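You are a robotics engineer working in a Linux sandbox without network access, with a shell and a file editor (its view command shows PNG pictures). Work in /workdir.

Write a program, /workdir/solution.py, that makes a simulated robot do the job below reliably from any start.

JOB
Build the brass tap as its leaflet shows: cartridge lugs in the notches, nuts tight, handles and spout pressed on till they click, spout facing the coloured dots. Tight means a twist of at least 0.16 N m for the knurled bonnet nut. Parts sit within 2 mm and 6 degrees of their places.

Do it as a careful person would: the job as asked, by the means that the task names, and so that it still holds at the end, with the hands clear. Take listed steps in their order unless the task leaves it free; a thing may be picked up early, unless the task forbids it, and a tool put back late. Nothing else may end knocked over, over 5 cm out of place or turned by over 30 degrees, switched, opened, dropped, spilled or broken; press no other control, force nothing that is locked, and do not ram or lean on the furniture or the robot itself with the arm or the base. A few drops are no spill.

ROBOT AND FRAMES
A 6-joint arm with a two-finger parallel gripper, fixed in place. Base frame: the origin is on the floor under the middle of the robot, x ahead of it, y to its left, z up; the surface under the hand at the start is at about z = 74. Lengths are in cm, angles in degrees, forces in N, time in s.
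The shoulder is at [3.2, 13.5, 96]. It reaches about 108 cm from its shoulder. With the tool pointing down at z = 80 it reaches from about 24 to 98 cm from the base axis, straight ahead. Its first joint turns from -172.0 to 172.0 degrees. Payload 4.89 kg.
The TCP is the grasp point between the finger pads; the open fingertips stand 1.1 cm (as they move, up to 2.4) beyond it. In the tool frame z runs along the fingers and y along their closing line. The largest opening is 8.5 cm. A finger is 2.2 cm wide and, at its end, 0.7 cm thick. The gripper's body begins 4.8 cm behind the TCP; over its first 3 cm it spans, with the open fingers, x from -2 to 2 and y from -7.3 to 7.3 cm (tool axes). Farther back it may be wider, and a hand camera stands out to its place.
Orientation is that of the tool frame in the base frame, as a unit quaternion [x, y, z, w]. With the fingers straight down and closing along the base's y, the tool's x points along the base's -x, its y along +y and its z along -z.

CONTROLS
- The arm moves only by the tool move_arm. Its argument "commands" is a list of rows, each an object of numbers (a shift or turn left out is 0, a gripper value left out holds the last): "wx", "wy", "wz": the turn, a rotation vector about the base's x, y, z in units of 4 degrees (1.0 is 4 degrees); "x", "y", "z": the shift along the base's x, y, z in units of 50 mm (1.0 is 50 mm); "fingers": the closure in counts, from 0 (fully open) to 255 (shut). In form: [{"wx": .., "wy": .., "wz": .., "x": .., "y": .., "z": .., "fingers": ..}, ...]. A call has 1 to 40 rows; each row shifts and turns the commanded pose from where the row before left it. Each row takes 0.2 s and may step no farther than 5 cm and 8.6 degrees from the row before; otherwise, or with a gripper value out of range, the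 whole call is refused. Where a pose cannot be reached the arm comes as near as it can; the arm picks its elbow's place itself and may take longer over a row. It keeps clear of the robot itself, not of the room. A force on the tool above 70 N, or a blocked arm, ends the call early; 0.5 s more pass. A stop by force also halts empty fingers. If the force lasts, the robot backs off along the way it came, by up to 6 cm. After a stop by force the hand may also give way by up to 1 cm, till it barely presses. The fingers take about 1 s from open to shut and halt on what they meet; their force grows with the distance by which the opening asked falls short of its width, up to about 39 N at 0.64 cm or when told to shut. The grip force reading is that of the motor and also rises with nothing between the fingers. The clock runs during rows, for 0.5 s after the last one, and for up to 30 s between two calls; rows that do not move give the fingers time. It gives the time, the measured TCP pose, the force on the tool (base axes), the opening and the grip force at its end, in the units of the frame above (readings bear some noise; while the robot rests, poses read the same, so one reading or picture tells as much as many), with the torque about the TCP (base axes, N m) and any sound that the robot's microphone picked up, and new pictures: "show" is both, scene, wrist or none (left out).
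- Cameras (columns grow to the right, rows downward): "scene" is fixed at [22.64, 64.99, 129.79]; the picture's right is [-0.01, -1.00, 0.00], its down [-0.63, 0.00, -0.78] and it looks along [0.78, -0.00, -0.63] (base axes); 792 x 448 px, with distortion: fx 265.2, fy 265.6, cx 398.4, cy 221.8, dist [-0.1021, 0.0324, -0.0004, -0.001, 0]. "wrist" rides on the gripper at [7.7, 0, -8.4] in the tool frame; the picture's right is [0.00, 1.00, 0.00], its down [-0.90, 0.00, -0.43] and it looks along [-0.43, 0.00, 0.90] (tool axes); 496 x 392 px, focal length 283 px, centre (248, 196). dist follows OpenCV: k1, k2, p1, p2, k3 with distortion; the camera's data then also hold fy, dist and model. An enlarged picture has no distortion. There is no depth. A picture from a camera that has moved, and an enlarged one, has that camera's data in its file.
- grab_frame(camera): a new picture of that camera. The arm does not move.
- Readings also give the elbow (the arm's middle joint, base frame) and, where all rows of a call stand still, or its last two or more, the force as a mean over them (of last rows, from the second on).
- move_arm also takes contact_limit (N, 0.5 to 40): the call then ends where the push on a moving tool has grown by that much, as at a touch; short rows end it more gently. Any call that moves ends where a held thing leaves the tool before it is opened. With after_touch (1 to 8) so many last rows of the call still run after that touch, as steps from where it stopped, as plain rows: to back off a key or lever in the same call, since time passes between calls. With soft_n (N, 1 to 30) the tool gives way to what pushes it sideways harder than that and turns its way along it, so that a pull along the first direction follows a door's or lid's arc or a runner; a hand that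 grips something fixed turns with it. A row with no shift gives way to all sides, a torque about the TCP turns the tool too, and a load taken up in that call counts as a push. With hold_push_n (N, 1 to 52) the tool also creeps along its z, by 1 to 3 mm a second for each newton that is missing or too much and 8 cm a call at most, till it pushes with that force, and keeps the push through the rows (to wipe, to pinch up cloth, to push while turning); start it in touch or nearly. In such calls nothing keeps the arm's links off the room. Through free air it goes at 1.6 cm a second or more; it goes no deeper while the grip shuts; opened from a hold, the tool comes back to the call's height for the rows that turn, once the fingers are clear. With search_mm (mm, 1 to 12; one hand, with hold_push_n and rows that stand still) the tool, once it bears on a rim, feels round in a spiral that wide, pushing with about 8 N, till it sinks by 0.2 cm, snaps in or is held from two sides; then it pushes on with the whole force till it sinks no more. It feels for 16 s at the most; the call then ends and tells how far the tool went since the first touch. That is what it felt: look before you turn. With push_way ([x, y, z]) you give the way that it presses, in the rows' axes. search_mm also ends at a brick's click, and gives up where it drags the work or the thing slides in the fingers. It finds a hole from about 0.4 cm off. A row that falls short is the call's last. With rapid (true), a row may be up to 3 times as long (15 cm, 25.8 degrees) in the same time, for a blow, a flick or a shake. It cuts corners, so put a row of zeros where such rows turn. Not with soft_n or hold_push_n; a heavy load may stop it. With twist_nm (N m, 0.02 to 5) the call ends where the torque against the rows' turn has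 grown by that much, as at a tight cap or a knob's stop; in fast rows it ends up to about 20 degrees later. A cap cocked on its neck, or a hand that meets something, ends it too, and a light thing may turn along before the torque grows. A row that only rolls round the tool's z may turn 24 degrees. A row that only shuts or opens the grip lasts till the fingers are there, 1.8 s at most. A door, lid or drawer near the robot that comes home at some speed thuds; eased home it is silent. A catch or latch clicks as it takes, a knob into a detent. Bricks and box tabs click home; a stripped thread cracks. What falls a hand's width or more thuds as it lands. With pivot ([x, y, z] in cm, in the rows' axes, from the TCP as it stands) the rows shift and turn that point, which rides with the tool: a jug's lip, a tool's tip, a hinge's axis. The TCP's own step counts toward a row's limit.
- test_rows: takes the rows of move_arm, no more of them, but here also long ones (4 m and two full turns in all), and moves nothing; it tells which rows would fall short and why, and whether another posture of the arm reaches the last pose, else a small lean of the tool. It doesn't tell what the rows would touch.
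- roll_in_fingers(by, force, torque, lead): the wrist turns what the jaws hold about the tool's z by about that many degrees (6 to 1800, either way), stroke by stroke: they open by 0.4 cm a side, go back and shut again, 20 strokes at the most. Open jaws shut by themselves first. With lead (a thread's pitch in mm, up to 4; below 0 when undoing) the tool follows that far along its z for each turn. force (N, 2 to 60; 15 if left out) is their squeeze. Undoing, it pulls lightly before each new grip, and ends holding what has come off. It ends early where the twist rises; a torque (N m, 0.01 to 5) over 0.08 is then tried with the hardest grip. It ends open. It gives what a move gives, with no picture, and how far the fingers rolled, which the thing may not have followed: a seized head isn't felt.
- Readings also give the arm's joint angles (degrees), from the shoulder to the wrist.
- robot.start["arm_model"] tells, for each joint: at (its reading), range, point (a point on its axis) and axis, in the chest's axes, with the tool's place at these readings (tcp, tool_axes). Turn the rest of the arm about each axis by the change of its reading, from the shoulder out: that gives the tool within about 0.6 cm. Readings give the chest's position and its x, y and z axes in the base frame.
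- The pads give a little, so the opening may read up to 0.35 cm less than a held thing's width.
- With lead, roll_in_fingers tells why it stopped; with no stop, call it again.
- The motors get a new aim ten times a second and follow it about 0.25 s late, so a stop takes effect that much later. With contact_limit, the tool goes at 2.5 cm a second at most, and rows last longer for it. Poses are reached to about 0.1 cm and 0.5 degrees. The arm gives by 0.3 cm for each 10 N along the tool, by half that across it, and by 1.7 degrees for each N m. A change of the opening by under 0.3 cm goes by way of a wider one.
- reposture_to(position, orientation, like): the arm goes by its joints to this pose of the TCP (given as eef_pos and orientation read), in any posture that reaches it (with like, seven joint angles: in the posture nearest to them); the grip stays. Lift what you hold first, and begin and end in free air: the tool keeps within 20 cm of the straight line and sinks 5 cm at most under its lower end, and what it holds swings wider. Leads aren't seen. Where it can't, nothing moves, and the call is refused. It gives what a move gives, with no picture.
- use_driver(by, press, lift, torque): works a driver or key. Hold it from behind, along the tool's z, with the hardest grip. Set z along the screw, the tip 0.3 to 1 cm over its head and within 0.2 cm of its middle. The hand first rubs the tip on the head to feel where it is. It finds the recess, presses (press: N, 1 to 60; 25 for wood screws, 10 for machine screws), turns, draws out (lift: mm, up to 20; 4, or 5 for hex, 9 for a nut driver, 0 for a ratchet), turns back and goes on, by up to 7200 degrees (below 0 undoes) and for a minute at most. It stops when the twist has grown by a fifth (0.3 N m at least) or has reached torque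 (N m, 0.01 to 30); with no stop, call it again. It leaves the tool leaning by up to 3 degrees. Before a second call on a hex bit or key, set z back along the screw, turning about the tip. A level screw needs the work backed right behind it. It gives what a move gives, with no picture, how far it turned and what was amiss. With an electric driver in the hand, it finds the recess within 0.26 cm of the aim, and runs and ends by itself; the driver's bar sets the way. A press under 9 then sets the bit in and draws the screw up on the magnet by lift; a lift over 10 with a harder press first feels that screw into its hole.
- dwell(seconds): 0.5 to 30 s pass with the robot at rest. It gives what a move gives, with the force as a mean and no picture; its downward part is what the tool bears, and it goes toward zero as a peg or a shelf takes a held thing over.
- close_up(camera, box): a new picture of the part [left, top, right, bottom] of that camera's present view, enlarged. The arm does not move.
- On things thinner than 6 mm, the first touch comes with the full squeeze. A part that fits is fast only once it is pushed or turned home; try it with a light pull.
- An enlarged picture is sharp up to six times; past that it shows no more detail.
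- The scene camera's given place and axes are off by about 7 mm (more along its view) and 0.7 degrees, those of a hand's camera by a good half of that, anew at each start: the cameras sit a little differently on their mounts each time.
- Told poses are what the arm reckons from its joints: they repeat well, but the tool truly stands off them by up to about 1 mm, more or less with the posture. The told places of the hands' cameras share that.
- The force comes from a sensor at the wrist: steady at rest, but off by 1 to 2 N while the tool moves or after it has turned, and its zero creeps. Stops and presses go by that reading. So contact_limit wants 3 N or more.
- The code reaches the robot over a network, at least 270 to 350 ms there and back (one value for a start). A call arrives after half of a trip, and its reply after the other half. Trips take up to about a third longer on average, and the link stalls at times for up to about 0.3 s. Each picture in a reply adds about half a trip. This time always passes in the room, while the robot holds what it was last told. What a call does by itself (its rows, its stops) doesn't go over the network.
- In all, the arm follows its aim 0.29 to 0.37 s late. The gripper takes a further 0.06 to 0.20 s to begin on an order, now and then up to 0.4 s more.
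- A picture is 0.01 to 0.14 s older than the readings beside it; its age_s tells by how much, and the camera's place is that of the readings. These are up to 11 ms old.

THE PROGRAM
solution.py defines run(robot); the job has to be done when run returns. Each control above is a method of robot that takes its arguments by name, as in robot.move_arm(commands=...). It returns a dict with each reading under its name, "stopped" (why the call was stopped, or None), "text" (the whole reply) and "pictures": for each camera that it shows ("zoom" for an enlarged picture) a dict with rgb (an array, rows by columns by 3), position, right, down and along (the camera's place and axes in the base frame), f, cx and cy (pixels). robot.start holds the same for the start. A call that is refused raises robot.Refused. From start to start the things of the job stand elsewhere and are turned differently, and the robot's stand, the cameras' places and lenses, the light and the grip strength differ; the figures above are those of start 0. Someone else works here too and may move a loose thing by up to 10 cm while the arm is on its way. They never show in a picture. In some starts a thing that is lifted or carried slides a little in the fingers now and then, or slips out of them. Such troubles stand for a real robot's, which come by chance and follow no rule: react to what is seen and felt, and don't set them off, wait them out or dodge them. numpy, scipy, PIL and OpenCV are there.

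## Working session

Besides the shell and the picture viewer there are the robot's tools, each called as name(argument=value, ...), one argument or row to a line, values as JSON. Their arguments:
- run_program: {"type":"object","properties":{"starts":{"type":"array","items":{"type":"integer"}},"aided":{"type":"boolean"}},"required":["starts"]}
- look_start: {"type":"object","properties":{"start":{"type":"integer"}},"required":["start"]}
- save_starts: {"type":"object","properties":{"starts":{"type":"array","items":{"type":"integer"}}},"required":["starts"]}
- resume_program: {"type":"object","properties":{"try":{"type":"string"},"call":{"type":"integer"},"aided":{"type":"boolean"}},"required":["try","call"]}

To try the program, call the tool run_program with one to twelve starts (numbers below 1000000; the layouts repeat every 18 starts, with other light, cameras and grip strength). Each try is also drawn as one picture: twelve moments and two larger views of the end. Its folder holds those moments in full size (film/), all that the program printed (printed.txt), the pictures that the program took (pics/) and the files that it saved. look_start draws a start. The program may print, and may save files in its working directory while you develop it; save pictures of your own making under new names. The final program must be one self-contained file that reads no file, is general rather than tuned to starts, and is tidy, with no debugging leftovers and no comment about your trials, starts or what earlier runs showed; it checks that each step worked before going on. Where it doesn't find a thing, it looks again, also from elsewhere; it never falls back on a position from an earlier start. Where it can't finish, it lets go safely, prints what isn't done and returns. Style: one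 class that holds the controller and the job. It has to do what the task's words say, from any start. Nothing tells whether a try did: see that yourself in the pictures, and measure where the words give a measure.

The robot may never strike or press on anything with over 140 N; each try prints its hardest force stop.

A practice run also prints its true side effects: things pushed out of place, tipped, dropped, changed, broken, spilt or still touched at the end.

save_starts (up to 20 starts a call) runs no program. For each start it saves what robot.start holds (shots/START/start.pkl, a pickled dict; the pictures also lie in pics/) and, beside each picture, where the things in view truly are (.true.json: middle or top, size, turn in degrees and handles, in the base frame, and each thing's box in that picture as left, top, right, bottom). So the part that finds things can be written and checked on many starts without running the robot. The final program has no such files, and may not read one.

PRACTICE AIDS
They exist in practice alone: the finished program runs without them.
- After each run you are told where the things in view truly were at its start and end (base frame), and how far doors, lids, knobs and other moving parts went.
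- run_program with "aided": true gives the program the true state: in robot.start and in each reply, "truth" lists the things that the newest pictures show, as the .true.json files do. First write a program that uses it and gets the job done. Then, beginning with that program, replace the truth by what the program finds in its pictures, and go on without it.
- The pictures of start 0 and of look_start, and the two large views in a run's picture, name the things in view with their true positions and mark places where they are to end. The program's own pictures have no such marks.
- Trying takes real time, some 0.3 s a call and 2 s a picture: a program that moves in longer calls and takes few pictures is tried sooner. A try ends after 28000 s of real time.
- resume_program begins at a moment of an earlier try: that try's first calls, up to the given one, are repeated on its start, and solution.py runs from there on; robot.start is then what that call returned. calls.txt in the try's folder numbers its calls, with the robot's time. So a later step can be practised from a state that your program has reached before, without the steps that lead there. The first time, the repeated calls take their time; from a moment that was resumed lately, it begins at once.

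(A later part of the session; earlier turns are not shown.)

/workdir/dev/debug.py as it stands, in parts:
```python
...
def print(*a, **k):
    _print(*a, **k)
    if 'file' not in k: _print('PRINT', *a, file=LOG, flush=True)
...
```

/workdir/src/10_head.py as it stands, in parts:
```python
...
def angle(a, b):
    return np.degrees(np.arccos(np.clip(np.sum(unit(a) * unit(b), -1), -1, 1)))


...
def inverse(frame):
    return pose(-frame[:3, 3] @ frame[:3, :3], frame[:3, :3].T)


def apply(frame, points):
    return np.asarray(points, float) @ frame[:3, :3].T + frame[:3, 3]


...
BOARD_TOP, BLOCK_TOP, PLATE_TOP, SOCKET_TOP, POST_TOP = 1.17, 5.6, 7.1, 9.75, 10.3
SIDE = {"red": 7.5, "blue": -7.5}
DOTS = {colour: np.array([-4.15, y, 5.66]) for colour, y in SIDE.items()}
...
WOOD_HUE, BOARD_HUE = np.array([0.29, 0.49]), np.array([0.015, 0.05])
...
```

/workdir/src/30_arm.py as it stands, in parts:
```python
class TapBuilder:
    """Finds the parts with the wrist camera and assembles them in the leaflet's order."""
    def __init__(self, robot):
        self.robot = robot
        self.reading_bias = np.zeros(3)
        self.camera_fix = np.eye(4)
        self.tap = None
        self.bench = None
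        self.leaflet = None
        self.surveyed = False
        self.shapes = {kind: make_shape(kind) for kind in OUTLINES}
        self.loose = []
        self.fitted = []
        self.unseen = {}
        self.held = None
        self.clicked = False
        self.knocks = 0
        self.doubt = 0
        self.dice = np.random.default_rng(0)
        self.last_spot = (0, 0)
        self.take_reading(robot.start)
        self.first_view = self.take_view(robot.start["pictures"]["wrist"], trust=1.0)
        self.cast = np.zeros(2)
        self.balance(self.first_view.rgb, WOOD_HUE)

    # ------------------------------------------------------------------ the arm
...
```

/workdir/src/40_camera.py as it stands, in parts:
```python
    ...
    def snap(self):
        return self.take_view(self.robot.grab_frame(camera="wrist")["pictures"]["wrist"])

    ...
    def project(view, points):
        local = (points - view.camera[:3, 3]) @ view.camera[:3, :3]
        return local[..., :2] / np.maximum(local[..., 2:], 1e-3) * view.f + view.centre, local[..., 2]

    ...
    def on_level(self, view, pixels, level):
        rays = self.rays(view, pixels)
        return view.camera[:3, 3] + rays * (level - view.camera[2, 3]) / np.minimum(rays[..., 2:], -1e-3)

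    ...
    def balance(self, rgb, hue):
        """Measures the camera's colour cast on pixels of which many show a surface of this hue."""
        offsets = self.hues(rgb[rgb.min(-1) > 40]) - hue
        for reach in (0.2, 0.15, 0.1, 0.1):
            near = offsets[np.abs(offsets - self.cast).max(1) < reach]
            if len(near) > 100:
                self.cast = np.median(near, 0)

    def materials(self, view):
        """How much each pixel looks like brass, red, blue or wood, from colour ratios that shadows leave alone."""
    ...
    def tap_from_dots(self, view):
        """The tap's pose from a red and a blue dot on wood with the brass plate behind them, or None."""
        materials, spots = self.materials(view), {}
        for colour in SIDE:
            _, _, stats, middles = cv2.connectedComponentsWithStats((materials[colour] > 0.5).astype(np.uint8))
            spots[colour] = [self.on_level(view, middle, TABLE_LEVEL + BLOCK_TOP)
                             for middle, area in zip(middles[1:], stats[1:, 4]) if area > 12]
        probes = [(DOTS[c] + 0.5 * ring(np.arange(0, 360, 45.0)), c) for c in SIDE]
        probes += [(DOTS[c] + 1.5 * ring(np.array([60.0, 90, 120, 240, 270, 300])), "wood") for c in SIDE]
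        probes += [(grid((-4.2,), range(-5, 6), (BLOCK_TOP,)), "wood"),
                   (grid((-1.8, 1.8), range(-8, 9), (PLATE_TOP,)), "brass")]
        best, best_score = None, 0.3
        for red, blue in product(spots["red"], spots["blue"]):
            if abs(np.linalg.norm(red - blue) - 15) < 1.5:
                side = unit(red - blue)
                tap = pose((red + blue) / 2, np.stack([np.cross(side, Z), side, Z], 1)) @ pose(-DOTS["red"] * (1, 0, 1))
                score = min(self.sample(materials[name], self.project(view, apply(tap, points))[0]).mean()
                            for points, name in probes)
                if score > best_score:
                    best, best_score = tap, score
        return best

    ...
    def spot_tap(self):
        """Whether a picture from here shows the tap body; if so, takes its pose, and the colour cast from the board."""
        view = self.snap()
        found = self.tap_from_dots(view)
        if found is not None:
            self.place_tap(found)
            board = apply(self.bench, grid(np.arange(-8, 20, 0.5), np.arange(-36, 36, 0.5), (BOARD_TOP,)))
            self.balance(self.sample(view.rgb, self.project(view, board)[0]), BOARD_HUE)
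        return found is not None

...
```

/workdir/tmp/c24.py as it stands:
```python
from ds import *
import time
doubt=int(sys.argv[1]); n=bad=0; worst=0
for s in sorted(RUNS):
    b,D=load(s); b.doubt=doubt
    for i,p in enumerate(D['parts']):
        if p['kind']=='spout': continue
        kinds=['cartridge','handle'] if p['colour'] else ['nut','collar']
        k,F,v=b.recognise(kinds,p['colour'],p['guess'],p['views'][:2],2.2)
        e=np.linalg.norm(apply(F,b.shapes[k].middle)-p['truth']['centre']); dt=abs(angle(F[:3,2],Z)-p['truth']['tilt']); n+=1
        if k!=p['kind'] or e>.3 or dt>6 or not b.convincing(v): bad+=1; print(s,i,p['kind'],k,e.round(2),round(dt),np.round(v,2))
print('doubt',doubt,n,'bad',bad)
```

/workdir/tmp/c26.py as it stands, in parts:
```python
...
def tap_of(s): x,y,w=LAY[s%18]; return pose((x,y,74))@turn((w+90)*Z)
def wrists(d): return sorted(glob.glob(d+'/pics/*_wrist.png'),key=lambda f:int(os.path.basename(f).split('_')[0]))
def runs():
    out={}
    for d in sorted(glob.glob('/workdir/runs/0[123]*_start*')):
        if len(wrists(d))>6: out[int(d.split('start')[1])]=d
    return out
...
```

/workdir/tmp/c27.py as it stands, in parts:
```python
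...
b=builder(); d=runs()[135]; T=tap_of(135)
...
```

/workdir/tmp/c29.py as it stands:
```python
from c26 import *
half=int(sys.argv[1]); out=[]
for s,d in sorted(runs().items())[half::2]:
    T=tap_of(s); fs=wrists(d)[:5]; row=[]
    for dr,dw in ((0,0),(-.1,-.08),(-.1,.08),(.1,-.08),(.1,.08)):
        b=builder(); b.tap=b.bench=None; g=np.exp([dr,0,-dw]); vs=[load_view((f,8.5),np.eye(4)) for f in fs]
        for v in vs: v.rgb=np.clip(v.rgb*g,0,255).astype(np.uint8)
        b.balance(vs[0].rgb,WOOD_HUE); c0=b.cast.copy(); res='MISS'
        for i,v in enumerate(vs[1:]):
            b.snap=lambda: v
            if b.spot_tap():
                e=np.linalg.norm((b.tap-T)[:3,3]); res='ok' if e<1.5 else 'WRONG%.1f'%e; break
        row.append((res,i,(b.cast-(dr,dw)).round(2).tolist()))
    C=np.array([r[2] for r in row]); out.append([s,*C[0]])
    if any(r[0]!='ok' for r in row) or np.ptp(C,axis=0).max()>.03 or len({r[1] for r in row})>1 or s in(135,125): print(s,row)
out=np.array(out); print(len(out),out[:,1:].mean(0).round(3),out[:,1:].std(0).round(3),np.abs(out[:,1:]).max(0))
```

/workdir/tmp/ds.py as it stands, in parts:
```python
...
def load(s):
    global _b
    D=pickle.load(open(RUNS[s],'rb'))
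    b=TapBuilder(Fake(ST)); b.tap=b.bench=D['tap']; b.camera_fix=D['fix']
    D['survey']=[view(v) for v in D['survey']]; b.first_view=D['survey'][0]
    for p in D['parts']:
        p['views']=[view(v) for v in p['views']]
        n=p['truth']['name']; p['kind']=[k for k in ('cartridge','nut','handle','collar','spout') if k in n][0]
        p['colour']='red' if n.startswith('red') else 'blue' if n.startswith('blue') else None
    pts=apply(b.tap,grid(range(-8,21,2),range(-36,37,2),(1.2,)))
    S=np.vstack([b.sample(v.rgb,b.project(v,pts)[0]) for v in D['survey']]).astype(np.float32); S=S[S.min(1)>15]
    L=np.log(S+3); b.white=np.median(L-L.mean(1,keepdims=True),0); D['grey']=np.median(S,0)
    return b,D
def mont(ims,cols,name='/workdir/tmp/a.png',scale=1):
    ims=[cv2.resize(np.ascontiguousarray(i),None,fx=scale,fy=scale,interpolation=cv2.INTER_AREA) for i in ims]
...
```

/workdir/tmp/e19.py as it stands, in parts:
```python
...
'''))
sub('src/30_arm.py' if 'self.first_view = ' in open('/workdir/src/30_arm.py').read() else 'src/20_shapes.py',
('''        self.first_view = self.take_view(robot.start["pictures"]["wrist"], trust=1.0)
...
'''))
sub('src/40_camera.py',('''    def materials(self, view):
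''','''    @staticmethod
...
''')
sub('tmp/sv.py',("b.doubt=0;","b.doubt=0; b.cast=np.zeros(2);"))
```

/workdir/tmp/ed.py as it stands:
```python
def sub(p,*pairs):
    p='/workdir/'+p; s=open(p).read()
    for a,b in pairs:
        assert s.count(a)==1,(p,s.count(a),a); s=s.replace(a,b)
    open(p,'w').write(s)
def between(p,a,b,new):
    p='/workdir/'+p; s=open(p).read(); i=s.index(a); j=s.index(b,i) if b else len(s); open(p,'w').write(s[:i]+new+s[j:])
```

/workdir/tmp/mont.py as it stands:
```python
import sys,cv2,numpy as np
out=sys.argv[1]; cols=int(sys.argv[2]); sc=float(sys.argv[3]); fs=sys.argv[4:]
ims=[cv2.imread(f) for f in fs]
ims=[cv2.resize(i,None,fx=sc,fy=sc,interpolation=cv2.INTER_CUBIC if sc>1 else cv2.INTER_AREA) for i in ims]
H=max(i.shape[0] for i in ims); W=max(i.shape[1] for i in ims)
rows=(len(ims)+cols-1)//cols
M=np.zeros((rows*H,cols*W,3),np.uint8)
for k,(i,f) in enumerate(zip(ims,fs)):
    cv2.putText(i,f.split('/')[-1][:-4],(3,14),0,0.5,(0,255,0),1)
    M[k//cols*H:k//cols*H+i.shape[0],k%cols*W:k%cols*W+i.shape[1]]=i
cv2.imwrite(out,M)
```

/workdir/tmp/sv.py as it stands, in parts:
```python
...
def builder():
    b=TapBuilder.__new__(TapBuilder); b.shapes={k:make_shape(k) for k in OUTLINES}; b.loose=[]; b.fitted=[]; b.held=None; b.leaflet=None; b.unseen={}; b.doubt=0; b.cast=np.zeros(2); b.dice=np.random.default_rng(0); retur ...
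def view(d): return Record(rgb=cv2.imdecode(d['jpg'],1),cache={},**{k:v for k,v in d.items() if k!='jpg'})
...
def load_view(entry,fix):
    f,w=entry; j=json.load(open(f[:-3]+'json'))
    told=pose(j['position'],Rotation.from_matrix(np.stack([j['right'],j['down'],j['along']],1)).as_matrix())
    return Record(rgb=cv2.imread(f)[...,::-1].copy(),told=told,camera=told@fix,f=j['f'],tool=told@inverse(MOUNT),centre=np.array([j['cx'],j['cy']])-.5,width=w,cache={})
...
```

```bash
cd /workdir/tmp && export OMP_NUM_THREADS=1 OPENBLAS_NUM_THREADS=1 && cat > e20.py <<'E'
from ed import *
sub('src/40_camera.py',('''        materials, spots = self.materials(view), {}
''','''        materials, spots = dict(self.materials(view)), {}
        materials["plate"] = np.maximum(materials["brass"], view.rgb[..., :2].min(-1) > 190)
'''),('''(PLATE_TOP,)), "brass")]''','''(PLATE_TOP,)), "plate")]'''),
("with the brass plate behind them, or None","with the shiny plate behind them, or None"))
E
python3 e20.py && cd .. && ./build.sh && awk 'length>120' src/*.py; cd tmp; sed -i 's/^while len(ims).*//; s/^cv2.imwrite.*//' c30.py; python3 c30.py; sed -i 's/fs=wrists(d)\[:5\]/fs=wrists(d)[:7]/' c29.py; (python3 c29.py 0 > o0.txt 2>&1 & python3 c29.py 1 > o1.txt 2>&1; wait); cat o0.txt o1.txt
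cat > c32.py <<'E'
from c26 import *
# every whole picture of every run: is a wrong tap pose ever returned?
n=found=wrong=0
for s,d in sorted(runs().items()):
    T=tap_of(s); b=builder(); fs=wrists(d); b.balance(cv2.imread(fs[0])[...,::-1],WOOD_HUE)
    for f in fs[:30]:
        F=b.tap_from_dots(load_view((f,8.5),np.eye(4))); n+=1
        if F is not None:
            found+=1; e=np.linalg.norm((F-T)[:3,3])
            if e>1.5 or angle(F[:3,0],T[:3,0])>5: wrong+=1; print(f,e.round(1))
print(n,found,wrong)
E
python3 c32.py
```

```text
65 0
16 [('ok', 1, [-0.02, -0.02]), ('WRONG31.9', 0, [0.02, 0.04]), ('ok', 1, [-0.02, -0.02]), ('ok', 1, [-0.03, -0.02]), ('ok', 1, [-0.03, -0.02])]
110 [('MISS', 5, [-0.05, -0.07]), ('MISS', 5, [-0.05, -0.06]), ('MISS', 5, [-0.05, -0.07]), ('MISS', 5, [-0.05, -0.06]), ('MISS', 5, [-0.05, -0.07])]
36 [ 0.003 -0.006] [0.026 0.025] [0.06 0.07]
23 [('ok', 0, [-0.02, -0.0]), ('ok', 0, [-0.01, 0.0]), ('ok', 0, [-0.01, -0.0]), ('ok', 1, [-0.02, 0.0]), ('ok', 1, [-0.02, -0.0])]
125 [('ok', 2, [0.05, 0.06]), ('ok', 2, [0.04, 0.07]), ('ok', 2, [0.04, 0.06]), ('ok', 2, [0.04, 0.07]), ('ok', 4, [-0.13, -0.23])]
135 [('ok', 1, [-0.11, -0.04]), ('ok', 1, [-0.11, -0.04]), ('ok', 1, [-0.11, -0.04]), ('ok', 1, [-0.12, -0.04]), ('ok', 1, [-0.12, -0.04])]
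36 [-0.004 -0.002] [0.031 0.024] [0.11 0.06]
/workdir/runs/033_start11/pics/596_wrist.png 1.1
/workdir/runs/032_start13/pics/042_wrist.png 1.9
/workdir/runs/022_start15/pics/428_wrist.png 6.8
/workdir/runs/022_start15/pics/434_wrist.png 7.1
/workdir/runs/017_start31/pics/041_wrist.png 2.7
/workdir/runs/034_start121/pics/057_wrist.png 2.1
/workdir/runs/034_start129/pics/045_wrist.png 2.2
/workdir/runs/035_start139/pics/044_wrist.png 2.3
958 395 8
```

```bash
cd /workdir/tmp && export OMP_NUM_THREADS=1 OPENBLAS_NUM_THREADS=1 && cat > c33.py <<'E'
from c26 import *
import inspect as I, textwrap, tap
src=textwrap.dedent(I.getsource(TapBuilder.tap_from_dots)).replace('return best','return best,best_score'); exec(src,tap.__dict__); f2=tap.tap_from_dots
good=[];bad=[]
for s,d in sorted(runs().items()):
    if '022_start15' in d: continue
    T=tap_of(s); fs=wrists(d)
    for dr,dw in ((0,0),(-.1,-.08),(.1,.08)):
        b=builder(); g=np.exp([dr,0,-dw]); vs=[load_view((f,8.5),np.eye(4)) for f in fs[:12]]
        for v in vs: v.rgb=np.clip(v.rgb*g,0,255).astype(np.uint8)
        b.balance(vs[0].rgb,WOOD_HUE); best=0
        for i,v in enumerate(vs):
            F,sc=f2(b,v)
            if F is not None:
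                e=np.linalg.norm((F-T)[:3,3])
                if e>1.5: bad.append((s,i,dr,round(e,1),round(float(sc),2)))
                elif i and (i==1 or abs(v.tool[2,3]-109)<1): best=max(best,sc)
        if dr==0: good.append((round(float(best),2),s))
print(sorted(good)[:14]); print(bad)
E
python3 c33.py; cd ..; python3 tmp/mont.py tmp/m.png 4 0.7 $(ls runs/030_start110/pics/*_wrist.png | sort -t/ -k4 -n | head -7) $(ls runs/024_start16/pics/*_wrist.png runs/029_start16/pics/*_wrist.png | tail -n +1 | grep 029_ | head -2 | tail -1); head -12 runs/030_start110/log.txt | cut -c1-100
```

```text
[(0.0, 35), (0.0, 110), (0.32, 23), (0.38, 7), (0.46, 32), (0.48, 130), (0.5, 18), (0.5, 134), (0.5, 136), (0.56, 113), (0.71, 20), (0.71, 26), (0.71, 114), (0.72, 3)]
[(13, 7, 0, np.float64(1.9), 0.62), (13, 7, -0.1, np.float64(2.0), 0.62), (13, 7, 0.1, np.float64(2.0), 0.62), (16, 1, -0.1, np.float64(31.9), 0.3), (31, 6, 0, np.float64(2.7), 0.56), (31, 6, -0.1, np.float64(2.7), 0.56), (31, 6, 0.1, np.float64(2.7), 0.56), (129, 8, 0, np.float64(2.2), 0.44), (129, 8, -0.1, np.float64(2.2), 0.44), (129, 8, 0.1, np.float64(2.2), 0.44), (139, 8, 0, np.float64(2.3), 0.63), (139, 8, -0.1, np.float64(2.3), 0.63), (139, 8, 0.1, np.float64(2.3), 0.63)]
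  1 move_arm t1 {} 1 [34.87, 34.54, 107.16] F [0.1, 0.1, -0.1] T [-0.02, 0.01, 0.0] w 8.53 
  2 grab_frame 
  3 move_arm t4 {} 8 [54.0, 14.51, 108.99] F [-0.1, -0.1, -0.2] T [-0.02, -0.03, 0.01] w 8.53 
  4 grab_frame 
  5 move_arm t7 {} 7 [42.74, 36.08, 109.0] F [-0.4, -0.2, -1.5] T [0.04, -0.05, -0.02] w 8.53 
  6 grab_frame 
  7 move_arm t11 {} 14 [55.1, -9.79, 109.02] F [0.1, 0.4, 1.2] T [-0.05, 0.03, -0.01] w 8.53 
  8 grab_frame 
  9 move_arm t16 {} 20 [23.43, 50.84, 108.98] F [-0.6, -0.2, -1.9] T [0.02, -0.1, -0.01] w 8.53 
  10 grab_frame 
  11 move_arm t23 {} 25 [45.74, -32.22, 109.0] F [0.2, 0.4, 1.9] T [-0.05, 0.04, 0.01] w 8.53 
  12 grab_frame 
```

View /workdir/tmp/m.png

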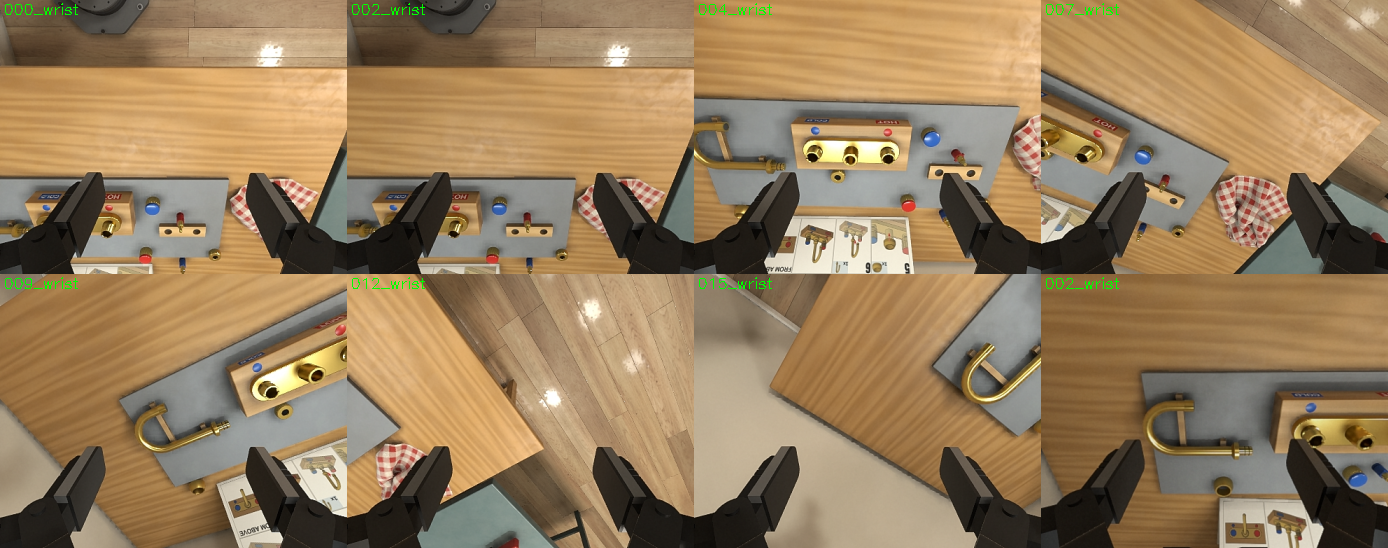

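```bash
cd /workdir/tmp && export OMP_NUM_THREADS=1 OPENBLAS_NUM_THREADS=1 && cat > c34.py <<'E'
from c26 import *
for s in (110,35,23,7,32,130):
  d=runs()[s]; T=tap_of(s); fs=wrists(d); b=builder(); b.balance(cv2.imread(fs[0])[...,::-1],WOOD_HUE); print(s,d,b.cast)
  for f in fs[1:4]:
    v=load_view((f,8.5),np.eye(4)); m=b.materials(v); sp={}
    for c in SIDE:
        _,_,st,mid=cv2.connectedComponentsWithStats((m[c]>.5).astype(np.uint8))
        sp[c]=[(apply(inverse(T),b.on_level(v,p,79.6))[:2].round(1).tolist(),int(a)) for p,a in zip(mid[1:],st[1:,4]) if np.linalg.norm(b.on_level(v,p,79.6)-apply(T,DOTS[c]))<4]
    print('  ',os.path.basename(f),v.camera[:3,3].round(1),round(v.f),b.project(v,apply(T,list(DOTS.values())))[0].round().tolist(),sp)
E
python3 c34.py; grep -n "CALIB" /workdir/runs/030_start110/log.txt | head -3
```

```text
110 /workdir/runs/031_start110 [-0.04883794 -0.06714315]
   264_wrist.png [59.3  4.2 93.7] 283 [[553.0, 125.0], [247.0, 135.0]] {'red': [([-5.7, 3.9], 34)], 'blue': [([-5.7, -5.4], 5), ([-5.7, -9.4], 7), ([-4.0, -7.4], 931)]}
   268_wrist.png [59.3  4.3 93.7] 283 [[553.0, 124.0], [246.0, 135.0]] {'red': [([-5.7, 3.9], 41)], 'blue': [([-5.7, -5.4], 6), ([-5.7, -9.4], 6), ([-4.0, -7.4], 924)]}
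   272_wrist.png [59.3  4.4 93.7] 283 [[553.0, 121.0], [245.0, 135.0]] {'red': [([-5.6, 3.9], 39)], 'blue': [([-5.7, -5.4], 6), ([-5.7, -9.3], 5), ([-4.0, -7.4], 924)]}
35 /workdir/runs/019_start35 [0.0025247  0.00899117]
   003_wrist.png [ 46.4  14.3 114.4] 283 [[601.0, -72.0], [451.0, 52.0]] {'red': [], 'blue': [([-5.9, -6.0], 3), ([-6.0, -7.0], 1), ([-3.8, -7.1], 198), ([-6.0, -8.9], 13), ([-6.1, -10.3], 6)]}
   006_wrist.png [ 36.1  32.2 114.5] 283 [[364.0, 115.0], [244.0, 148.0]] {'red': [([-5.9, 6.1], 1), ([-5.9, 5.1], 8), ([-3.9, 7.8], 155)], 'blue': [([-3.9, -7.4], 121)]}
   034_wrist.png [ 67.5  22.8 107.7] 283 [[292.0, 356.0], [298.0, 279.0]] {'red': [([-4.4, 8.6], 34)], 'blue': [([-4.2, -7.0], 85)]}
23 /workdir/runs/018_start23 [-0.00858754  0.02345375]
   029_wrist.png [ 64.3 -21.6 107.3] 283 [[277.0, 362.0], [288.0, 285.0]] {'red': [([-4.5, 7.8], 18)], 'blue': [([-4.3, -7.6], 59)]}
   031_wrist.png [ 69.8   7.8 107.3] 283 [[219.0, 221.0], [342.0, 153.0]] {'red': [([-4.1, 7.5], 138)], 'blue': [([-4.1, -7.5], 197)]}
   034_wrist.png [ 70.7  38.5 107.2] 283 [[449.0, 175.0], [602.0, 160.0]] {'red': [([-4.2, 7.5], 193)], 'blue': []}
7 /workdir/runs/032_start7 [-0.05278272 -0.05921708]
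   002_wrist.png [ 24.2  40.7 117.6] 283 [[146.0, 253.0], [55.0, 253.0]] {'red': [([-7.2, 5.7], 20), ([-7.2, 6.7], 13), ([-7.5, 9.1], 5), ([-7.2, 9.8], 10), ([-7.1, 7.6], 5), ([-6.7, 8.8], 6), ([-4.1, 6.6], 61)], 'blue': [([-6.9, -7.7], 9), ([-7.2, -5.4], 3), ([-6.8, -9.2], 1), ([-4.1, -8.7], 49)]}
   029_wrist.png [ 60.1 -17.1 107.8] 283 [[271.0, 361.0], [285.0, 286.0]] {'red': [([-3.6, 7.6], 42)], 'blue': [([-3.6, -7.7], 70)]}
   032_wrist.png [ 65.9  13.5 107.8] 283 [[217.0, 221.0], [343.0, 166.0]] {'red': [([-3.7, 7.8], 151)], 'blue': [([-3.7, -7.5], 188)]}
32 /workdir/runs/019_start32 [-0.01278923 -0.00620305]
   028_wrist.png [ 64.1 -21.4 107.3] 283 [[277.0, 361.0], [288.0, 284.0]] {'red': [([-4.6, 7.8], 26)], 'blue': [([-4.4, -7.5], 57)]}
   031_wrist.png [ 69.7   7.9 107.2] 283 [[220.0, 219.0], [343.0, 150.0]] {'red': [([-4.4, 7.5], 143)], 'blue': [([-4.4, -7.4], 195)]}
   033_wrist.png [ 70.8  38.6 107.2] 283 [[449.0, 174.0], [600.0, 159.0]] {'red': [([-4.4, 7.5], 195)], 'blue': []}
130 /workdir/runs/034_start130 [0.01625846 0.03969411]
   002_wrist.png [ 32.6  30.4 113.7] 283 [[203.0, 251.0], [101.0, 251.0]] {'red': [([-7.1, 5.9], 27), ([-7.2, 6.9], 17), ([-7.4, 9.1], 3), ([-7.1, 9.8], 10), ([-7.1, 7.7], 4), ([-6.7, 9.1], 6), ([-4.2, 7.4], 77)], 'blue': [([-6.8, -7.0], 8), ([-6.7, -8.5], 1), ([-4.1, -7.5], 64)]}
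   029_wrist.png [ 65.1 -16.7 106.8] 283 [[260.0, 367.0], [278.0, 292.0]] {'red': [([-3.9, 6.9], 56)], 'blue': [([-3.8, -8.0], 81)]}
   032_wrist.png [ 70.3  13.2 106.8] 283 [[213.0, 222.0], [342.0, 163.0]] {'red': [([-3.8, 7.3], 147)], 'blue': [([-3.7, -7.5], 186)]}
15:CALIBRATE
```

```bash
cd /workdir/tmp && export OMP_NUM_THREADS=1 OPENBLAS_NUM_THREADS=1 && cat > e21.py <<'E'
from ed import *
sub('src/40_camera.py',("best, best_score = None, 0.3\n","best, best_score = None, 0.45 if self.tap is None else 0.3\n"))
sub('tmp/ds.py',("    return b,D\n","    b.cast=np.zeros(2); b.balance(S,BOARD_HUE)\n    return b,D\n"))
sub('tmp/sv.py',("b.doubt=0;","b.doubt=0; b.tap=None;"))
sub('tmp/c26.py',("if len(wrists(d))>6:","if len(wrists(d))>6 and '/031_' not in d:"))
E
python3 e21.py && cd .. && ./build.sh && awk 'length>120' src/*.py; cd tmp; (python3 c24.py 0 > o0.txt 2>&1 & (python3 c10b.py 0 | cut -d']' -f3- > o1.txt; python3 c29.py 0 >> o1.txt;  python3 c29.py 1 >> o1.txt; python3 c30.py >> o1.txt) 2>&1; wait); cat o0.txt o1.txt
```

```text
20 3 handle cartridge 1.7 166 [-9.11  0.27 -0.14]
28 0 collar nut 1.84 46 [-15.6    0.34  -0.33]
doubt 0 126 bad 2
 [229.47   0.89   0.74] old [199.93   0.89   0.59] 0.01
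 [244.27   0.9    0.77] old [198.92   0.9    0.54] 0.01
 [223.09   0.84   0.78] old [211.44   0.84   0.72] 0.0
 [248.72   0.91   0.78] old [233.44   0.91   0.7 ] 0.0
 [242.89   0.9    0.76] old [218.89   0.9    0.64] 0.01
 [243.54   0.9    0.76] old [207.91   0.9    0.59] 0.01
 [239.02   0.86   0.78] old [207.23   0.86   0.62] 0.01
 [226.74   0.87   0.71] old [199.54   0.87   0.58] 0.0
 [248.64   0.91   0.78] old [219.45   0.91   0.63] 0.01
 [238.63   0.87   0.78] old [221.37   0.85   0.71] 0.04
 [235.53   0.87   0.76] old [189.34   0.87   0.53] 0.01
 [250.25   0.92   0.78] old [225.41   0.92   0.66] 0.0
 [235.58   0.9    0.72] old [178.25   0.89   0.44] 0.03
 [249.14   0.91   0.78] old [205.16   0.91   0.56] 0.0
 [247.26   0.91   0.78] old [214.19   0.9    0.62] 0.01
 [235.71   0.88   0.74] old [197.66   0.88   0.55] 0.0
 [244.33   0.9    0.76] old [203.62   0.9    0.56] 0.0
 [247.79   0.91   0.77] old [214.79   0.91   0.61] 0.01
32 [('ok', 0, [-0.0, -0.01]), ('ok', 0, [-0.0, -0.0]), ('ok', 1, [0.0, -0.0]), ('ok', 1, [-0.0, -0.0]), ('ok', 1, [-0.0, -0.0])]
36 [ 0.004 -0.005] [0.025 0.023] [0.06 0.05]
125 [('ok', 2, [0.05, 0.06]), ('ok', 2, [0.04, 0.07]), ('ok', 2, [0.04, 0.06]), ('ok', 2, [0.04, 0.07]), ('ok', 4, [-0.13, -0.23])]
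135 [('ok', 1, [-0.11, -0.04]), ('ok', 1, [-0.11, -0.04]), ('ok', 1, [-0.11, -0.04]), ('ok', 1, [-0.12, -0.04]), ('ok', 1, [-0.12, -0.04])]
36 [-0.004 -0.002] [0.031 0.024] [0.11 0.06]
66 0
```

```bash
cd /workdir/tmp && export OMP_NUM_THREADS=1 OPENBLAS_NUM_THREADS=1 && cat > e22.py <<'E'
from ed import *
sub('src/30_arm.py' if 'self.first_view = ' in open('/workdir/src/30_arm.py').read() else 'src/20_shapes.py',
('''        self.cast = np.zeros(2)
        self.balance(self.first_view.rgb, WOOD_HUE)
''',''),('''        self.camera_fix = np.eye(4)
''','''        self.camera_fix = np.eye(4)
        self.cast = np.zeros(2)
'''))
sub('src/40_camera.py',('''        view = self.snap()
        found = self.tap_from_dots(view)
''','''        view = self.snap()
        if self.tap is None:
            self.cast = np.zeros(2)
            self.balance(view.rgb, WOOD_HUE)
        found = self.tap_from_dots(view)
'''))
E
python3 e22.py && cd .. && ./build.sh && awk 'length>120' src/*.py; cd tmp; (python3 c29.py 0 > o0.txt 2>&1 & python3 c29.py 1 > o1.txt 2>&1; wait); cat o0.txt o1.txt; cd ..; cp solution.py solution_e22.py; sed -n '/def hues/,/return view.cache/p;/def spot_tap/,/def tap_in_place/p' solution.py
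```

```text
36 [ 0.004 -0.005] [0.026 0.023] [0.06 0.05]
125 [('ok', 2, [0.05, 0.06]), ('ok', 2, [0.04, 0.07]), ('ok', 2, [0.04, 0.06]), ('ok', 2, [0.04, 0.07]), ('ok', 2, [0.04, 0.06])]
135 [('ok', 1, [-0.11, -0.04]), ('ok', 1, [-0.11, -0.04]), ('ok', 1, [-0.11, -0.04]), ('ok', 1, [-0.12, -0.04]), ('ok', 1, [-0.12, -0.04])]
36 [-0.004 -0.002] [0.031 0.024] [0.11 0.06]
    def hues(rgb):
        """Redness and warmth: the logs of red to green and of green to blue."""
        return -np.diff(np.log(rgb + 3.0), axis=-1)

    def balance(self, rgb, hue):
        """Measures the camera's colour cast on pixels of which many show a surface of this hue."""
        offsets = self.hues(rgb[rgb.min(-1) > 40]) - hue
        for reach in (0.2, 0.15, 0.1, 0.1):
            near = offsets[np.abs(offsets - self.cast).max(1) < reach]
            if len(near) > 100:
                self.cast = np.median(near, 0)

    def materials(self, view):
        """How much each pixel looks like brass, red, blue or wood, from colour ratios that shadows leave alone."""
        if "materials" not in view.cache:
            rgb = cv2.GaussianBlur(view.rgb.astype(np.float32), (0, 0), 0.8)
            redness, warmth = np.moveaxis((self.hues(rgb) - self.cast).astype(np.float32), -1, 0)
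            lit = ramp(rgb.max(-1), 12, 26)
            brass = ramp(warmth - redness, 0.29, 0.45) * lit
            red = ramp(redness - warmth, 0.2, 0.4) * ramp(redness, 0.4, 0.6) * lit
            sheen = ramp(warmth - 2 * redness, 0.04, 0.14) * ramp(warmth, 0.13, 0.22) * ramp(rgb[..., 1], 110, 150)
            view.cache["materials"] = {
                "brass": brass, "red": red, "blue": ramp(-redness - warmth, 0.15, 0.45) * lit,
                "glare": np.maximum(ramp(rgb[..., :2].min(-1), 225, 245), sheen),
                "wood": ramp(redness + warmth, 0.35, 0.5) * (1 - brass) * (1 - red)}
        return view.cache["materials"]
    def spot_tap(self):
        """Whether a picture from here shows the tap body; if so, takes its pose, and the colour cast from the board."""
        view = self.snap()
        if self.tap is None:
            self.cast = np.zeros(2)
            self.balance(view.rgb, WOOD_HUE)
        found = self.tap_from_dots(view)
        if found is not None:
            self.place_tap(found)
            board = apply(self.bench, grid(np.arange(-8, 20, 0.5), np.arange(-36, 36, 0.5), (BOARD_TOP,)))
            self.balance(self.sample(view.rgb, self.project(view, board)[0]), BOARD_HUE)
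        return found is not None

    def find_tap(self):
        """Sweeps the camera over the table until it shows the tap body."""
        heading = 15 if self.tap is None else np.degrees(np.arctan2(self.tap[1, 3], self.tap[0, 3]))
        tools = [self.tool_at(radius * ring(float(heading + aside)) + 109 * Z, -Z, 0)
                 for radius, aside in product((56, 42), (0, 25, -25, 50, -50))]
        return self.tap is None and self.spot_tap() or any(self.travel(tool) and self.spot_tap() for tool in tools)

    def tap_in_place(self):
```

run_program(
  starts=[135,200,201,202,203,204,205,206,207,208,209,210],
)

```text
start 135: the program ran to its end; ended at 724 s after 288 calls; force stops 0; side effects: none; picture: runs/036_start135/film.png
truly, at the start (base frame, cm): red valve cartridge middle [82.4, 21.5, 78.0], turned 76.0 degrees; blue valve cartridge middle [60.2, 31.3, 78.0], turned -74.0 degrees; spout collar middle [83.9, -22.3, 76.2], turned 48.0 degrees; knurled bonnet nut middle [84.7, 26.7, 76.0], turned -65.0 degrees; red tap handle middle [68.2, 27.6, 76.7], turned 31.0 degrees; knurled bonnet nut middle [60.2, 41.2, 76.0], turned -59.0 degrees; blue tap handle middle [82.7, 12.4, 76.7], turned -33.0 degrees; brass spout middle [68.7, -20.5, 77.3], turned 99.0 degrees; red napkin middle [71.2, 58.0, 75.5], its own corners [[76.1, 61.8, 74.1], [81.5, 56.6, 74.1], [66.4, 48.1, 74.6], [63.0, 68.2, 74.1]], 35% lying open
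truly, at the end (base frame, cm): spout collar middle [66.9, 6.5, 82.1], turned 18.0 degrees; knurled bonnet nut middle [66.9, 14.0, 83.4], turned -84.0 degrees; red tap handle middle [67.0, 14.0, 86.0], turned 25.0 degrees; knurled bonnet nut middle [66.9, -1.0, 83.4], turned -103.0 degrees; blue tap handle middle [67.0, -1.0, 86.0], turned -51.0 degrees; brass spout middle [62.2, 6.5, 92.3], turned -90.0 degrees; tap body middle [66.9, 6.5, 79.7], turned -90.0 degrees
The tap is built.

start 200: the program ran to its end; ended at 887 s after 357 calls; force stops 0; side effects: none; picture: runs/036_start200/film.png
truly, at the start (base frame, cm): red valve cartridge middle [69.6, 36.3, 78.0], turned 140.0 degrees; blue valve cartridge middle [90.1, 37.4, 76.8], turned 168.0 degrees; spout collar middle [90.2, -19.5, 75.6], turned 164.0 degrees; knurled bonnet nut middle [76.7, 7.7, 76.0], turned 171.0 degrees; red tap handle middle [84.6, 26.2, 76.7], turned -56.0 degrees; knurled bonnet nut middle [85.3, 47.1, 76.0], turned 58.0 degrees; blue tap handle middle [65.0, 29.1, 76.7], turned -40.0 degrees; brass spout middle [68.7, -15.4, 77.3], turned 100.0 degrees
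truly, at the end (base frame, cm): spout collar middle [66.9, 11.5, 82.1], turned 153.0 degrees; knurled bonnet nut middle [66.9, 4.0, 83.4], turned 165.0 degrees; red tap handle middle [66.9, 19.0, 86.0], turned -62.0 degrees; knurled bonnet nut middle [66.9, 19.0, 83.4], turned 33.0 degrees; blue tap handle middle [66.9, 4.0, 86.0], turned -84.0 degrees; brass spout middle [62.2, 11.4, 92.3], turned -89.0 degrees; tap body middle [66.9, 11.5, 79.7], turned -90.0 degrees
The tap is built.

start 201: the program ran to its end; ended at 722 s after 284 calls; force stops 0; side effects: none; picture: runs/036_start201/film.png
truly, at the start (base frame, cm): red valve cartridge middle [46.4, 22.6, 76.8], turned -56.0 degrees; blue valve cartridge middle [52.5, 46.9, 78.0], turned 166.0 degrees; spout collar middle [74.5, -9.9, 76.2], turned -29.0 degrees; knurled bonnet nut middle [68.2, 3.9, 76.0], turned -130.0 degrees; red tap handle middle [68.7, 21.0, 76.7], turned 115.0 degrees; knurled bonnet nut middle [71.7, 33.6, 76.0], turned 145.0 degrees; blue tap handle middle [82.8, 43.9, 75.5], turned -117.0 degrees; brass spout middle [58.7, -15.5, 77.3], turned 100.0 degrees; tap body middle [56.9, 11.5, 79.7], turned -90.0 degrees; grey parts board middle [62.9, 11.5, 75.2], turned -90.0 degrees; red napkin middle [61.2, 63.0, 75.5], its own corners [[66.1, 66.8, 74.1], [71.5, 61.6, 74.1], [56.4, 53.1, 74.6], [53.0, 73.2, 74.1]], 35% lying open
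truly, at the end (base frame, cm): spout collar middle [57.0, 11.5, 82.1], turned -59.0 degrees; knurled bonnet nut middle [56.9, 4.0, 83.4], turned -138.0 degrees; red tap handle middle [56.9, 19.0, 86.0], turned 115.0 degrees; knurled bonnet nut middle [56.9, 19.0, 83.4], turned 129.0 degrees; blue tap handle middle [56.9, 4.0, 86.0], turned -147.0 degrees; brass spout middle [52.2, 11.5, 92.3], turned -90.0 degrees; tap body middle [56.9, 11.5, 79.7], turned -90.0 degrees
The tap is built.

start 202: the program ran to its end; ended at 927 s after 366 calls; force stops 0; side effects: none; picture: runs/036_start202/film.png
truly, at the start (base frame, cm): red valve cartridge middle [79.7, 18.7, 78.0], turned 145.0 degrees; blue valve cartridge middle [81.9, 58.2, 75.0], turned -177.0 degrees; spout collar middle [80.2, 6.8, 76.2], turned 137.0 degrees; knurled bonnet nut middle [51.1, 23.4, 75.4], turned -110.0 degrees; red tap handle middle [73.4, 15.0, 76.7], turned 31.0 degrees; knurled bonnet nut middle [71.6, 33.2, 76.0], turned -120.0 degrees; blue tap handle middle [49.6, 37.3, 75.8], turned -101.0 degrees; brass spout middle [63.7, -10.5, 77.3], turned 100.0 degrees; tap body middle [61.9, 16.5, 79.7], turned -90.0 degrees; grey parts board middle [67.9, 16.5, 75.2], turned -90.0 degrees
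truly, at the end (base frame, cm): spout collar middle [61.9, 16.5, 82.1], turned -163.0 degrees; knurled bonnet nut middle [61.9, 9.0, 83.4], turned -138.0 degrees; red tap handle middle [61.9, 24.0, 86.0], turned 30.0 degrees; knurled bonnet nut middle [61.9, 24.0, 83.4], turned 158.0 degrees; blue tap handle middle [61.9, 9.1, 86.0], turned -10.0 degrees; brass spout middle [57.2, 16.5, 92.3], turned -90.0 degrees; tap body middle [61.9, 16.5, 79.7], turned -90.0 degrees
The tap is built.

start 203: the program ran to its end; ended at 706 s after 286 calls; force stops 0; side effects: none; picture: runs/036_start203/film.png
truly, at the start (base frame, cm): red valve cartridge middle [86.1, 38.8, 76.8], turned -98.0 degrees; blue valve cartridge middle [81.7, 13.4, 78.0], turned -143.0 degrees; spout collar middle [77.7, -6.4, 76.2], turned -69.0 degrees; knurled bonnet nut middle [57.0, 34.9, 76.0], turned 99.0 degrees; red tap handle middle [63.3, 33.9, 76.7], turned -27.0 degrees; knurled bonnet nut middle [76.3, 19.3, 76.0], turned -112.0 degrees; blue tap handle middle [79.6, 42.4, 76.7], turned 33.0 degrees; brass spout middle [63.7, -15.5, 77.3], turned 100.0 degrees; tap body middle [61.9, 11.5, 79.7], turned -90.0 degrees; grey parts board middle [67.9, 11.5, 75.2], turned -90.0 degrees
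truly, at the end (base frame, cm): spout collar middle [61.9, 11.5, 82.1], turned -110.0 degrees; knurled bonnet nut middle [61.9, 4.0, 83.4], turned 75.0 degrees; red tap handle middle [61.9, 19.0, 86.0], turned -48.0 degrees; knurled bonnet nut middle [61.9, 19.0, 83.4], turned -111.0 degrees; blue tap handle middle [61.9, 4.0, 86.0], turned 0.0 degrees; brass spout middle [57.2, 11.5, 92.3], turned -90.0 degrees; tap body middle [61.9, 11.5, 79.7], turned -90.0 degrees
The tap is built.

start 204: the program ran to its end; ended at 744 s after 286 calls; force stops 0; side effects: none; picture: runs/036_start204/film.png
truly, at the start (base frame, cm): red valve cartridge middle [74.2, 40.4, 78.0], turned -88.0 degrees; blue valve cartridge middle [76.7, 16.4, 78.0], turned -83.0 degrees; spout collar middle [77.4, -24.0, 76.2], turned 41.0 degrees; knurled bonnet nut middle [70.7, 21.7, 76.0], turned 4.0 degrees; red tap handle middle [76.7, 45.8, 76.7], turned 36.0 degrees; knurled bonnet nut middle [86.7, 37.5, 74.8], turned -135.0 degrees; blue tap handle middle [58.3, 46.0, 76.7], turned 93.0 degrees; brass spout middle [63.7, -15.5, 77.3], turned 99.0 degrees
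truly, at the end (base frame, cm): spout collar middle [62.0, 11.5, 82.1], turned 30.0 degrees; knurled bonnet nut middle [61.9, 4.0, 83.4], turned 14.0 degrees; red tap handle middle [61.9, 19.0, 86.0], turned 21.0 degrees; knurled bonnet nut middle [61.9, 19.0, 83.4], turned -145.0 degrees; blue tap handle middle [61.9, 4.0, 86.0], turned 53.0 degrees; brass spout middle [57.2, 11.5, 92.3], turned -90.0 degrees; tap body middle [61.9, 11.5, 79.7], turned -90.0 degrees
The tap is built.

start 205: the program ran to its end; ended at 726 s after 284 calls; force stops 0; side effects: none; picture: runs/036_start205/film.png
truly, at the start (base frame, cm): red valve cartridge middle [48.4, 44.9, 78.0], turned 62.0 degrees; blue valve cartridge middle [46.3, 30.7, 76.8], turned -40.0 degrees; spout collar middle [71.4, 22.9, 76.2], turned 42.0 degrees; knurled bonnet nut middle [47.1, 37.0, 75.6], turned -125.0 degrees; red tap handle middle [62.4, 33.5, 76.7], turned -22.0 degrees; knurled bonnet nut middle [57.0, 50.2, 76.0], turned 175.0 degrees; blue tap handle middle [70.5, 16.6, 76.7], turned -94.0 degrees; brass spout middle [58.7, -10.5, 77.3], turned 99.0 degrees; tap body middle [56.9, 16.5, 79.7], turned -90.0 degrees; grey parts board middle [62.9, 16.5, 75.2], turned -90.0 degrees
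truly, at the end (base frame, cm): spout collar middle [56.9, 16.5, 82.1], turned -18.0 degrees; knurled bonnet nut middle [56.9, 9.0, 83.4], turned -145.0 degrees; red tap handle middle [57.0, 24.0, 86.0], turned -40.0 degrees; knurled bonnet nut middle [56.9, 24.0, 83.4], turned 158.0 degrees; blue tap handle middle [56.9, 9.0, 86.0], turned -130.0 degrees; brass spout middle [52.2, 16.6, 92.3], turned -91.0 degrees; tap body middle [56.9, 16.5, 79.7], turned -90.0 degrees
The tap is built.

start 206: the program ran to its end; ended at 913 s after 363 calls; force stops 0; side effects: none; picture: runs/036_start206/film.png
truly, at the start (base frame, cm): red valve cartridge middle [76.2, 19.8, 78.0], turned -138.0 degrees; blue valve cartridge middle [73.2, 38.6, 78.0], turned 155.0 degrees; spout collar middle [74.9, 8.8, 76.2], turned -112.0 degrees; knurled bonnet nut middle [76.9, 32.5, 76.0], turned -84.0 degrees; red tap handle middle [81.2, 62.2, 75.8], turned 10.0 degrees; knurled bonnet nut middle [63.9, 56.1, 76.0], turned -58.0 degrees; blue tap handle middle [53.8, 53.0, 76.7], turned 20.0 degrees; brass spout middle [63.7, -5.4, 77.3], turned 99.0 degrees
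truly, at the end (base frame, cm): spout collar middle [61.9, 21.5, 82.1], turned -68.0 degrees; knurled bonnet nut middle [61.9, 29.0, 83.4], turned -78.0 degrees; red tap handle middle [61.9, 29.0, 86.0], turned -45.0 degrees; knurled bonnet nut middle [61.9, 14.0, 83.4], turned -82.0 degrees; blue tap handle middle [61.9, 14.0, 86.0], turned -12.0 degrees; brass spout middle [57.1, 21.6, 92.3], turned -91.0 degrees; tap body middle [61.9, 21.5, 79.7], turned -90.0 degrees
Setback: the collar left the fingers.
The tap is built.

start 207: the program ran to its end; ended at 930 s after 381 calls; force stops 0; side effects: none; picture: runs/036_start207/film.png
truly, at the start (base frame, cm): red valve cartridge middle [82.4, 21.5, 78.0], turned 76.0 degrees; blue valve cartridge middle [60.2, 31.3, 78.0], turned -74.0 degrees; spout collar middle [83.9, -22.3, 76.2], turned 48.0 degrees; knurled bonnet nut middle [84.7, 26.7, 76.0], turned -65.0 degrees; red tap handle middle [68.2, 27.6, 76.7], turned 31.0 degrees; knurled bonnet nut middle [60.2, 41.2, 76.0], turned -59.0 degrees; blue tap handle middle [82.7, 12.4, 76.7], turned -33.0 degrees; brass spout middle [68.7, -20.4, 77.3], turned 99.0 degrees; tap body middle [66.9, 6.5, 79.7], turned -90.0 degrees; grey parts board middle [72.9, 6.5, 75.2], turned -90.0 degrees
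truly, at the end (base frame, cm): spout collar middle [66.9, 6.5, 82.1], turned 14.0 degrees; knurled bonnet nut middle [66.9, -1.0, 83.4], turned -104.0 degrees; red tap handle middle [66.9, 14.0, 86.0], turned 120.0 degrees; knurled bonnet nut middle [66.9, 14.0, 83.4], turned -84.0 degrees; blue tap handle middle [66.9, -1.0, 86.0], turned -51.0 degrees; brass spout middle [62.2, 6.5, 92.3], turned -90.0 degrees; tap body middle [66.9, 6.5, 79.7], turned -90.0 degrees
Setback: the cartridge left the fingers.
Setback: the nut left the fingers.
Setback: the handle left the fingers.
The tap is built.

start 208: the program ran to its end; ended at 861 s after 334 calls; force stops 0; side effects: none; picture: runs/036_start208/film.png
truly, at the start (base frame, cm): red valve cartridge middle [83.6, 32.9, 78.0], turned -53.0 degrees; blue valve cartridge middle [94.2, 48.7, 76.8], turned -56.0 degrees; spout collar middle [86.8, -12.3, 76.2], turned 63.0 degrees; knurled bonnet nut middle [61.1, 26.5, 75.4], turned -126.0 degrees; red tap handle middle [87.9, 23.7, 76.7], turned 119.0 degrees; knurled bonnet nut middle [85.9, 42.7, 76.0], turned -56.0 degrees; blue tap handle middle [81.4, 14.4, 76.7], turned 144.0 degrees; brass spout middle [73.7, -5.5, 77.3], turned 100.0 degrees; tap body middle [71.9, 21.5, 79.7], turned -90.0 degrees; grey parts board middle [77.9, 21.5, 75.2], turned -90.0 degrees
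truly, at the end (base frame, cm): spout collar middle [71.9, 21.5, 82.1], turned 142.0 degrees; knurled bonnet nut middle [71.9, 14.0, 83.4], turned -141.0 degrees; red tap handle middle [71.9, 29.0, 86.0], turned 137.0 degrees; knurled bonnet nut middle [71.9, 29.0, 83.4], turned -72.0 degrees; blue tap handle middle [71.9, 14.1, 86.0], turned 159.0 degrees; brass spout middle [67.2, 21.5, 92.3], turned -90.0 degrees; tap body middle [71.9, 21.5, 79.7], turned -90.0 degrees
The tap is built.

start 209: the program ran to its end; ended at 908 s after 362 calls; force stops 0; side effects: none; picture: runs/036_start209/film.png
truly, at the start (base frame, cm): red valve cartridge middle [85.8, 25.6, 78.0], turned -163.0 degrees; blue valve cartridge middle [86.6, 31.1, 78.0], turned -142.0 degrees; spout collar middle [88.1, 5.6, 76.2], turned -158.0 degrees; knurled bonnet nut middle [75.2, 41.6, 76.0], turned -39.0 degrees; red tap handle middle [90.9, 56.9, 76.7], turned 27.0 degrees; knurled bonnet nut middle [84.0, 43.8, 76.0], turned 50.0 degrees; blue tap handle middle [63.1, 51.8, 76.7], turned 29.0 degrees; brass spout middle [73.7, -5.4, 77.3], turned 100.0 degrees
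truly, at the end (base frame, cm): spout collar middle [71.8, 21.6, 82.1], turned -91.0 degrees; knurled bonnet nut middle [71.9, 29.0, 83.4], turned -40.0 degrees; red tap handle middle [71.9, 29.0, 86.0], turned 14.0 degrees; knurled bonnet nut middle [71.9, 14.0, 83.4], turned 38.0 degrees; blue tap handle middle [71.9, 14.1, 86.0], turned 0.0 degrees; brass spout middle [67.2, 21.5, 92.3], turned -89.0 degrees; tap body middle [71.9, 21.5, 79.7], turned -90.0 degrees
Setback: the fingers did not close on the nut as planned.
The tap is built.

start 210: the program ran to its end; ended at 792 s after 309 calls; force stops 0; side effects: none; picture: runs/036_start210/film.png
truly, at the start (base frame, cm): red valve cartridge middle [67.1, 41.5, 78.0], turned 72.0 degrees; blue valve cartridge middle [82.5, 33.0, 78.0], turned -147.0 degrees; spout collar middle [77.7, 10.8, 76.2], turned -87.0 degrees; knurled bonnet nut middle [54.4, 30.6, 76.0], turned 151.0 degrees; red tap handle middle [74.9, 17.5, 76.7], turned -32.0 degrees; knurled bonnet nut middle [74.7, 39.4, 76.0], turned 30.0 degrees; blue tap handle middle [84.7, 38.8, 76.1], turned 94.0 degrees; brass spout middle [63.7, -20.4, 77.3], turned 100.0 degrees; tap body middle [61.9, 6.5, 79.7], turned -90.0 degrees; grey parts board middle [67.9, 6.5, 75.2], turned -90.0 degrees
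truly, at the end (base frame, cm): spout collar middle [61.9, 6.6, 82.1], turned -133.0 degrees; knurled bonnet nut middle [61.9, 14.0, 83.4], turned 129.0 degrees; red tap handle middle [61.9, 14.0, 86.0], turned -44.0 degrees; knurled bonnet nut middle [61.9, -1.0, 83.4], turned -18.0 degrees; blue tap handle middle [61.9, -1.0, 86.0], turned 78.0 degrees; brass spout middle [57.2, 6.5, 92.3], turned -90.0 degrees; tap body middle [61.9, 6.5, 79.7], turned -90.0 degrees
The tap is built.
```

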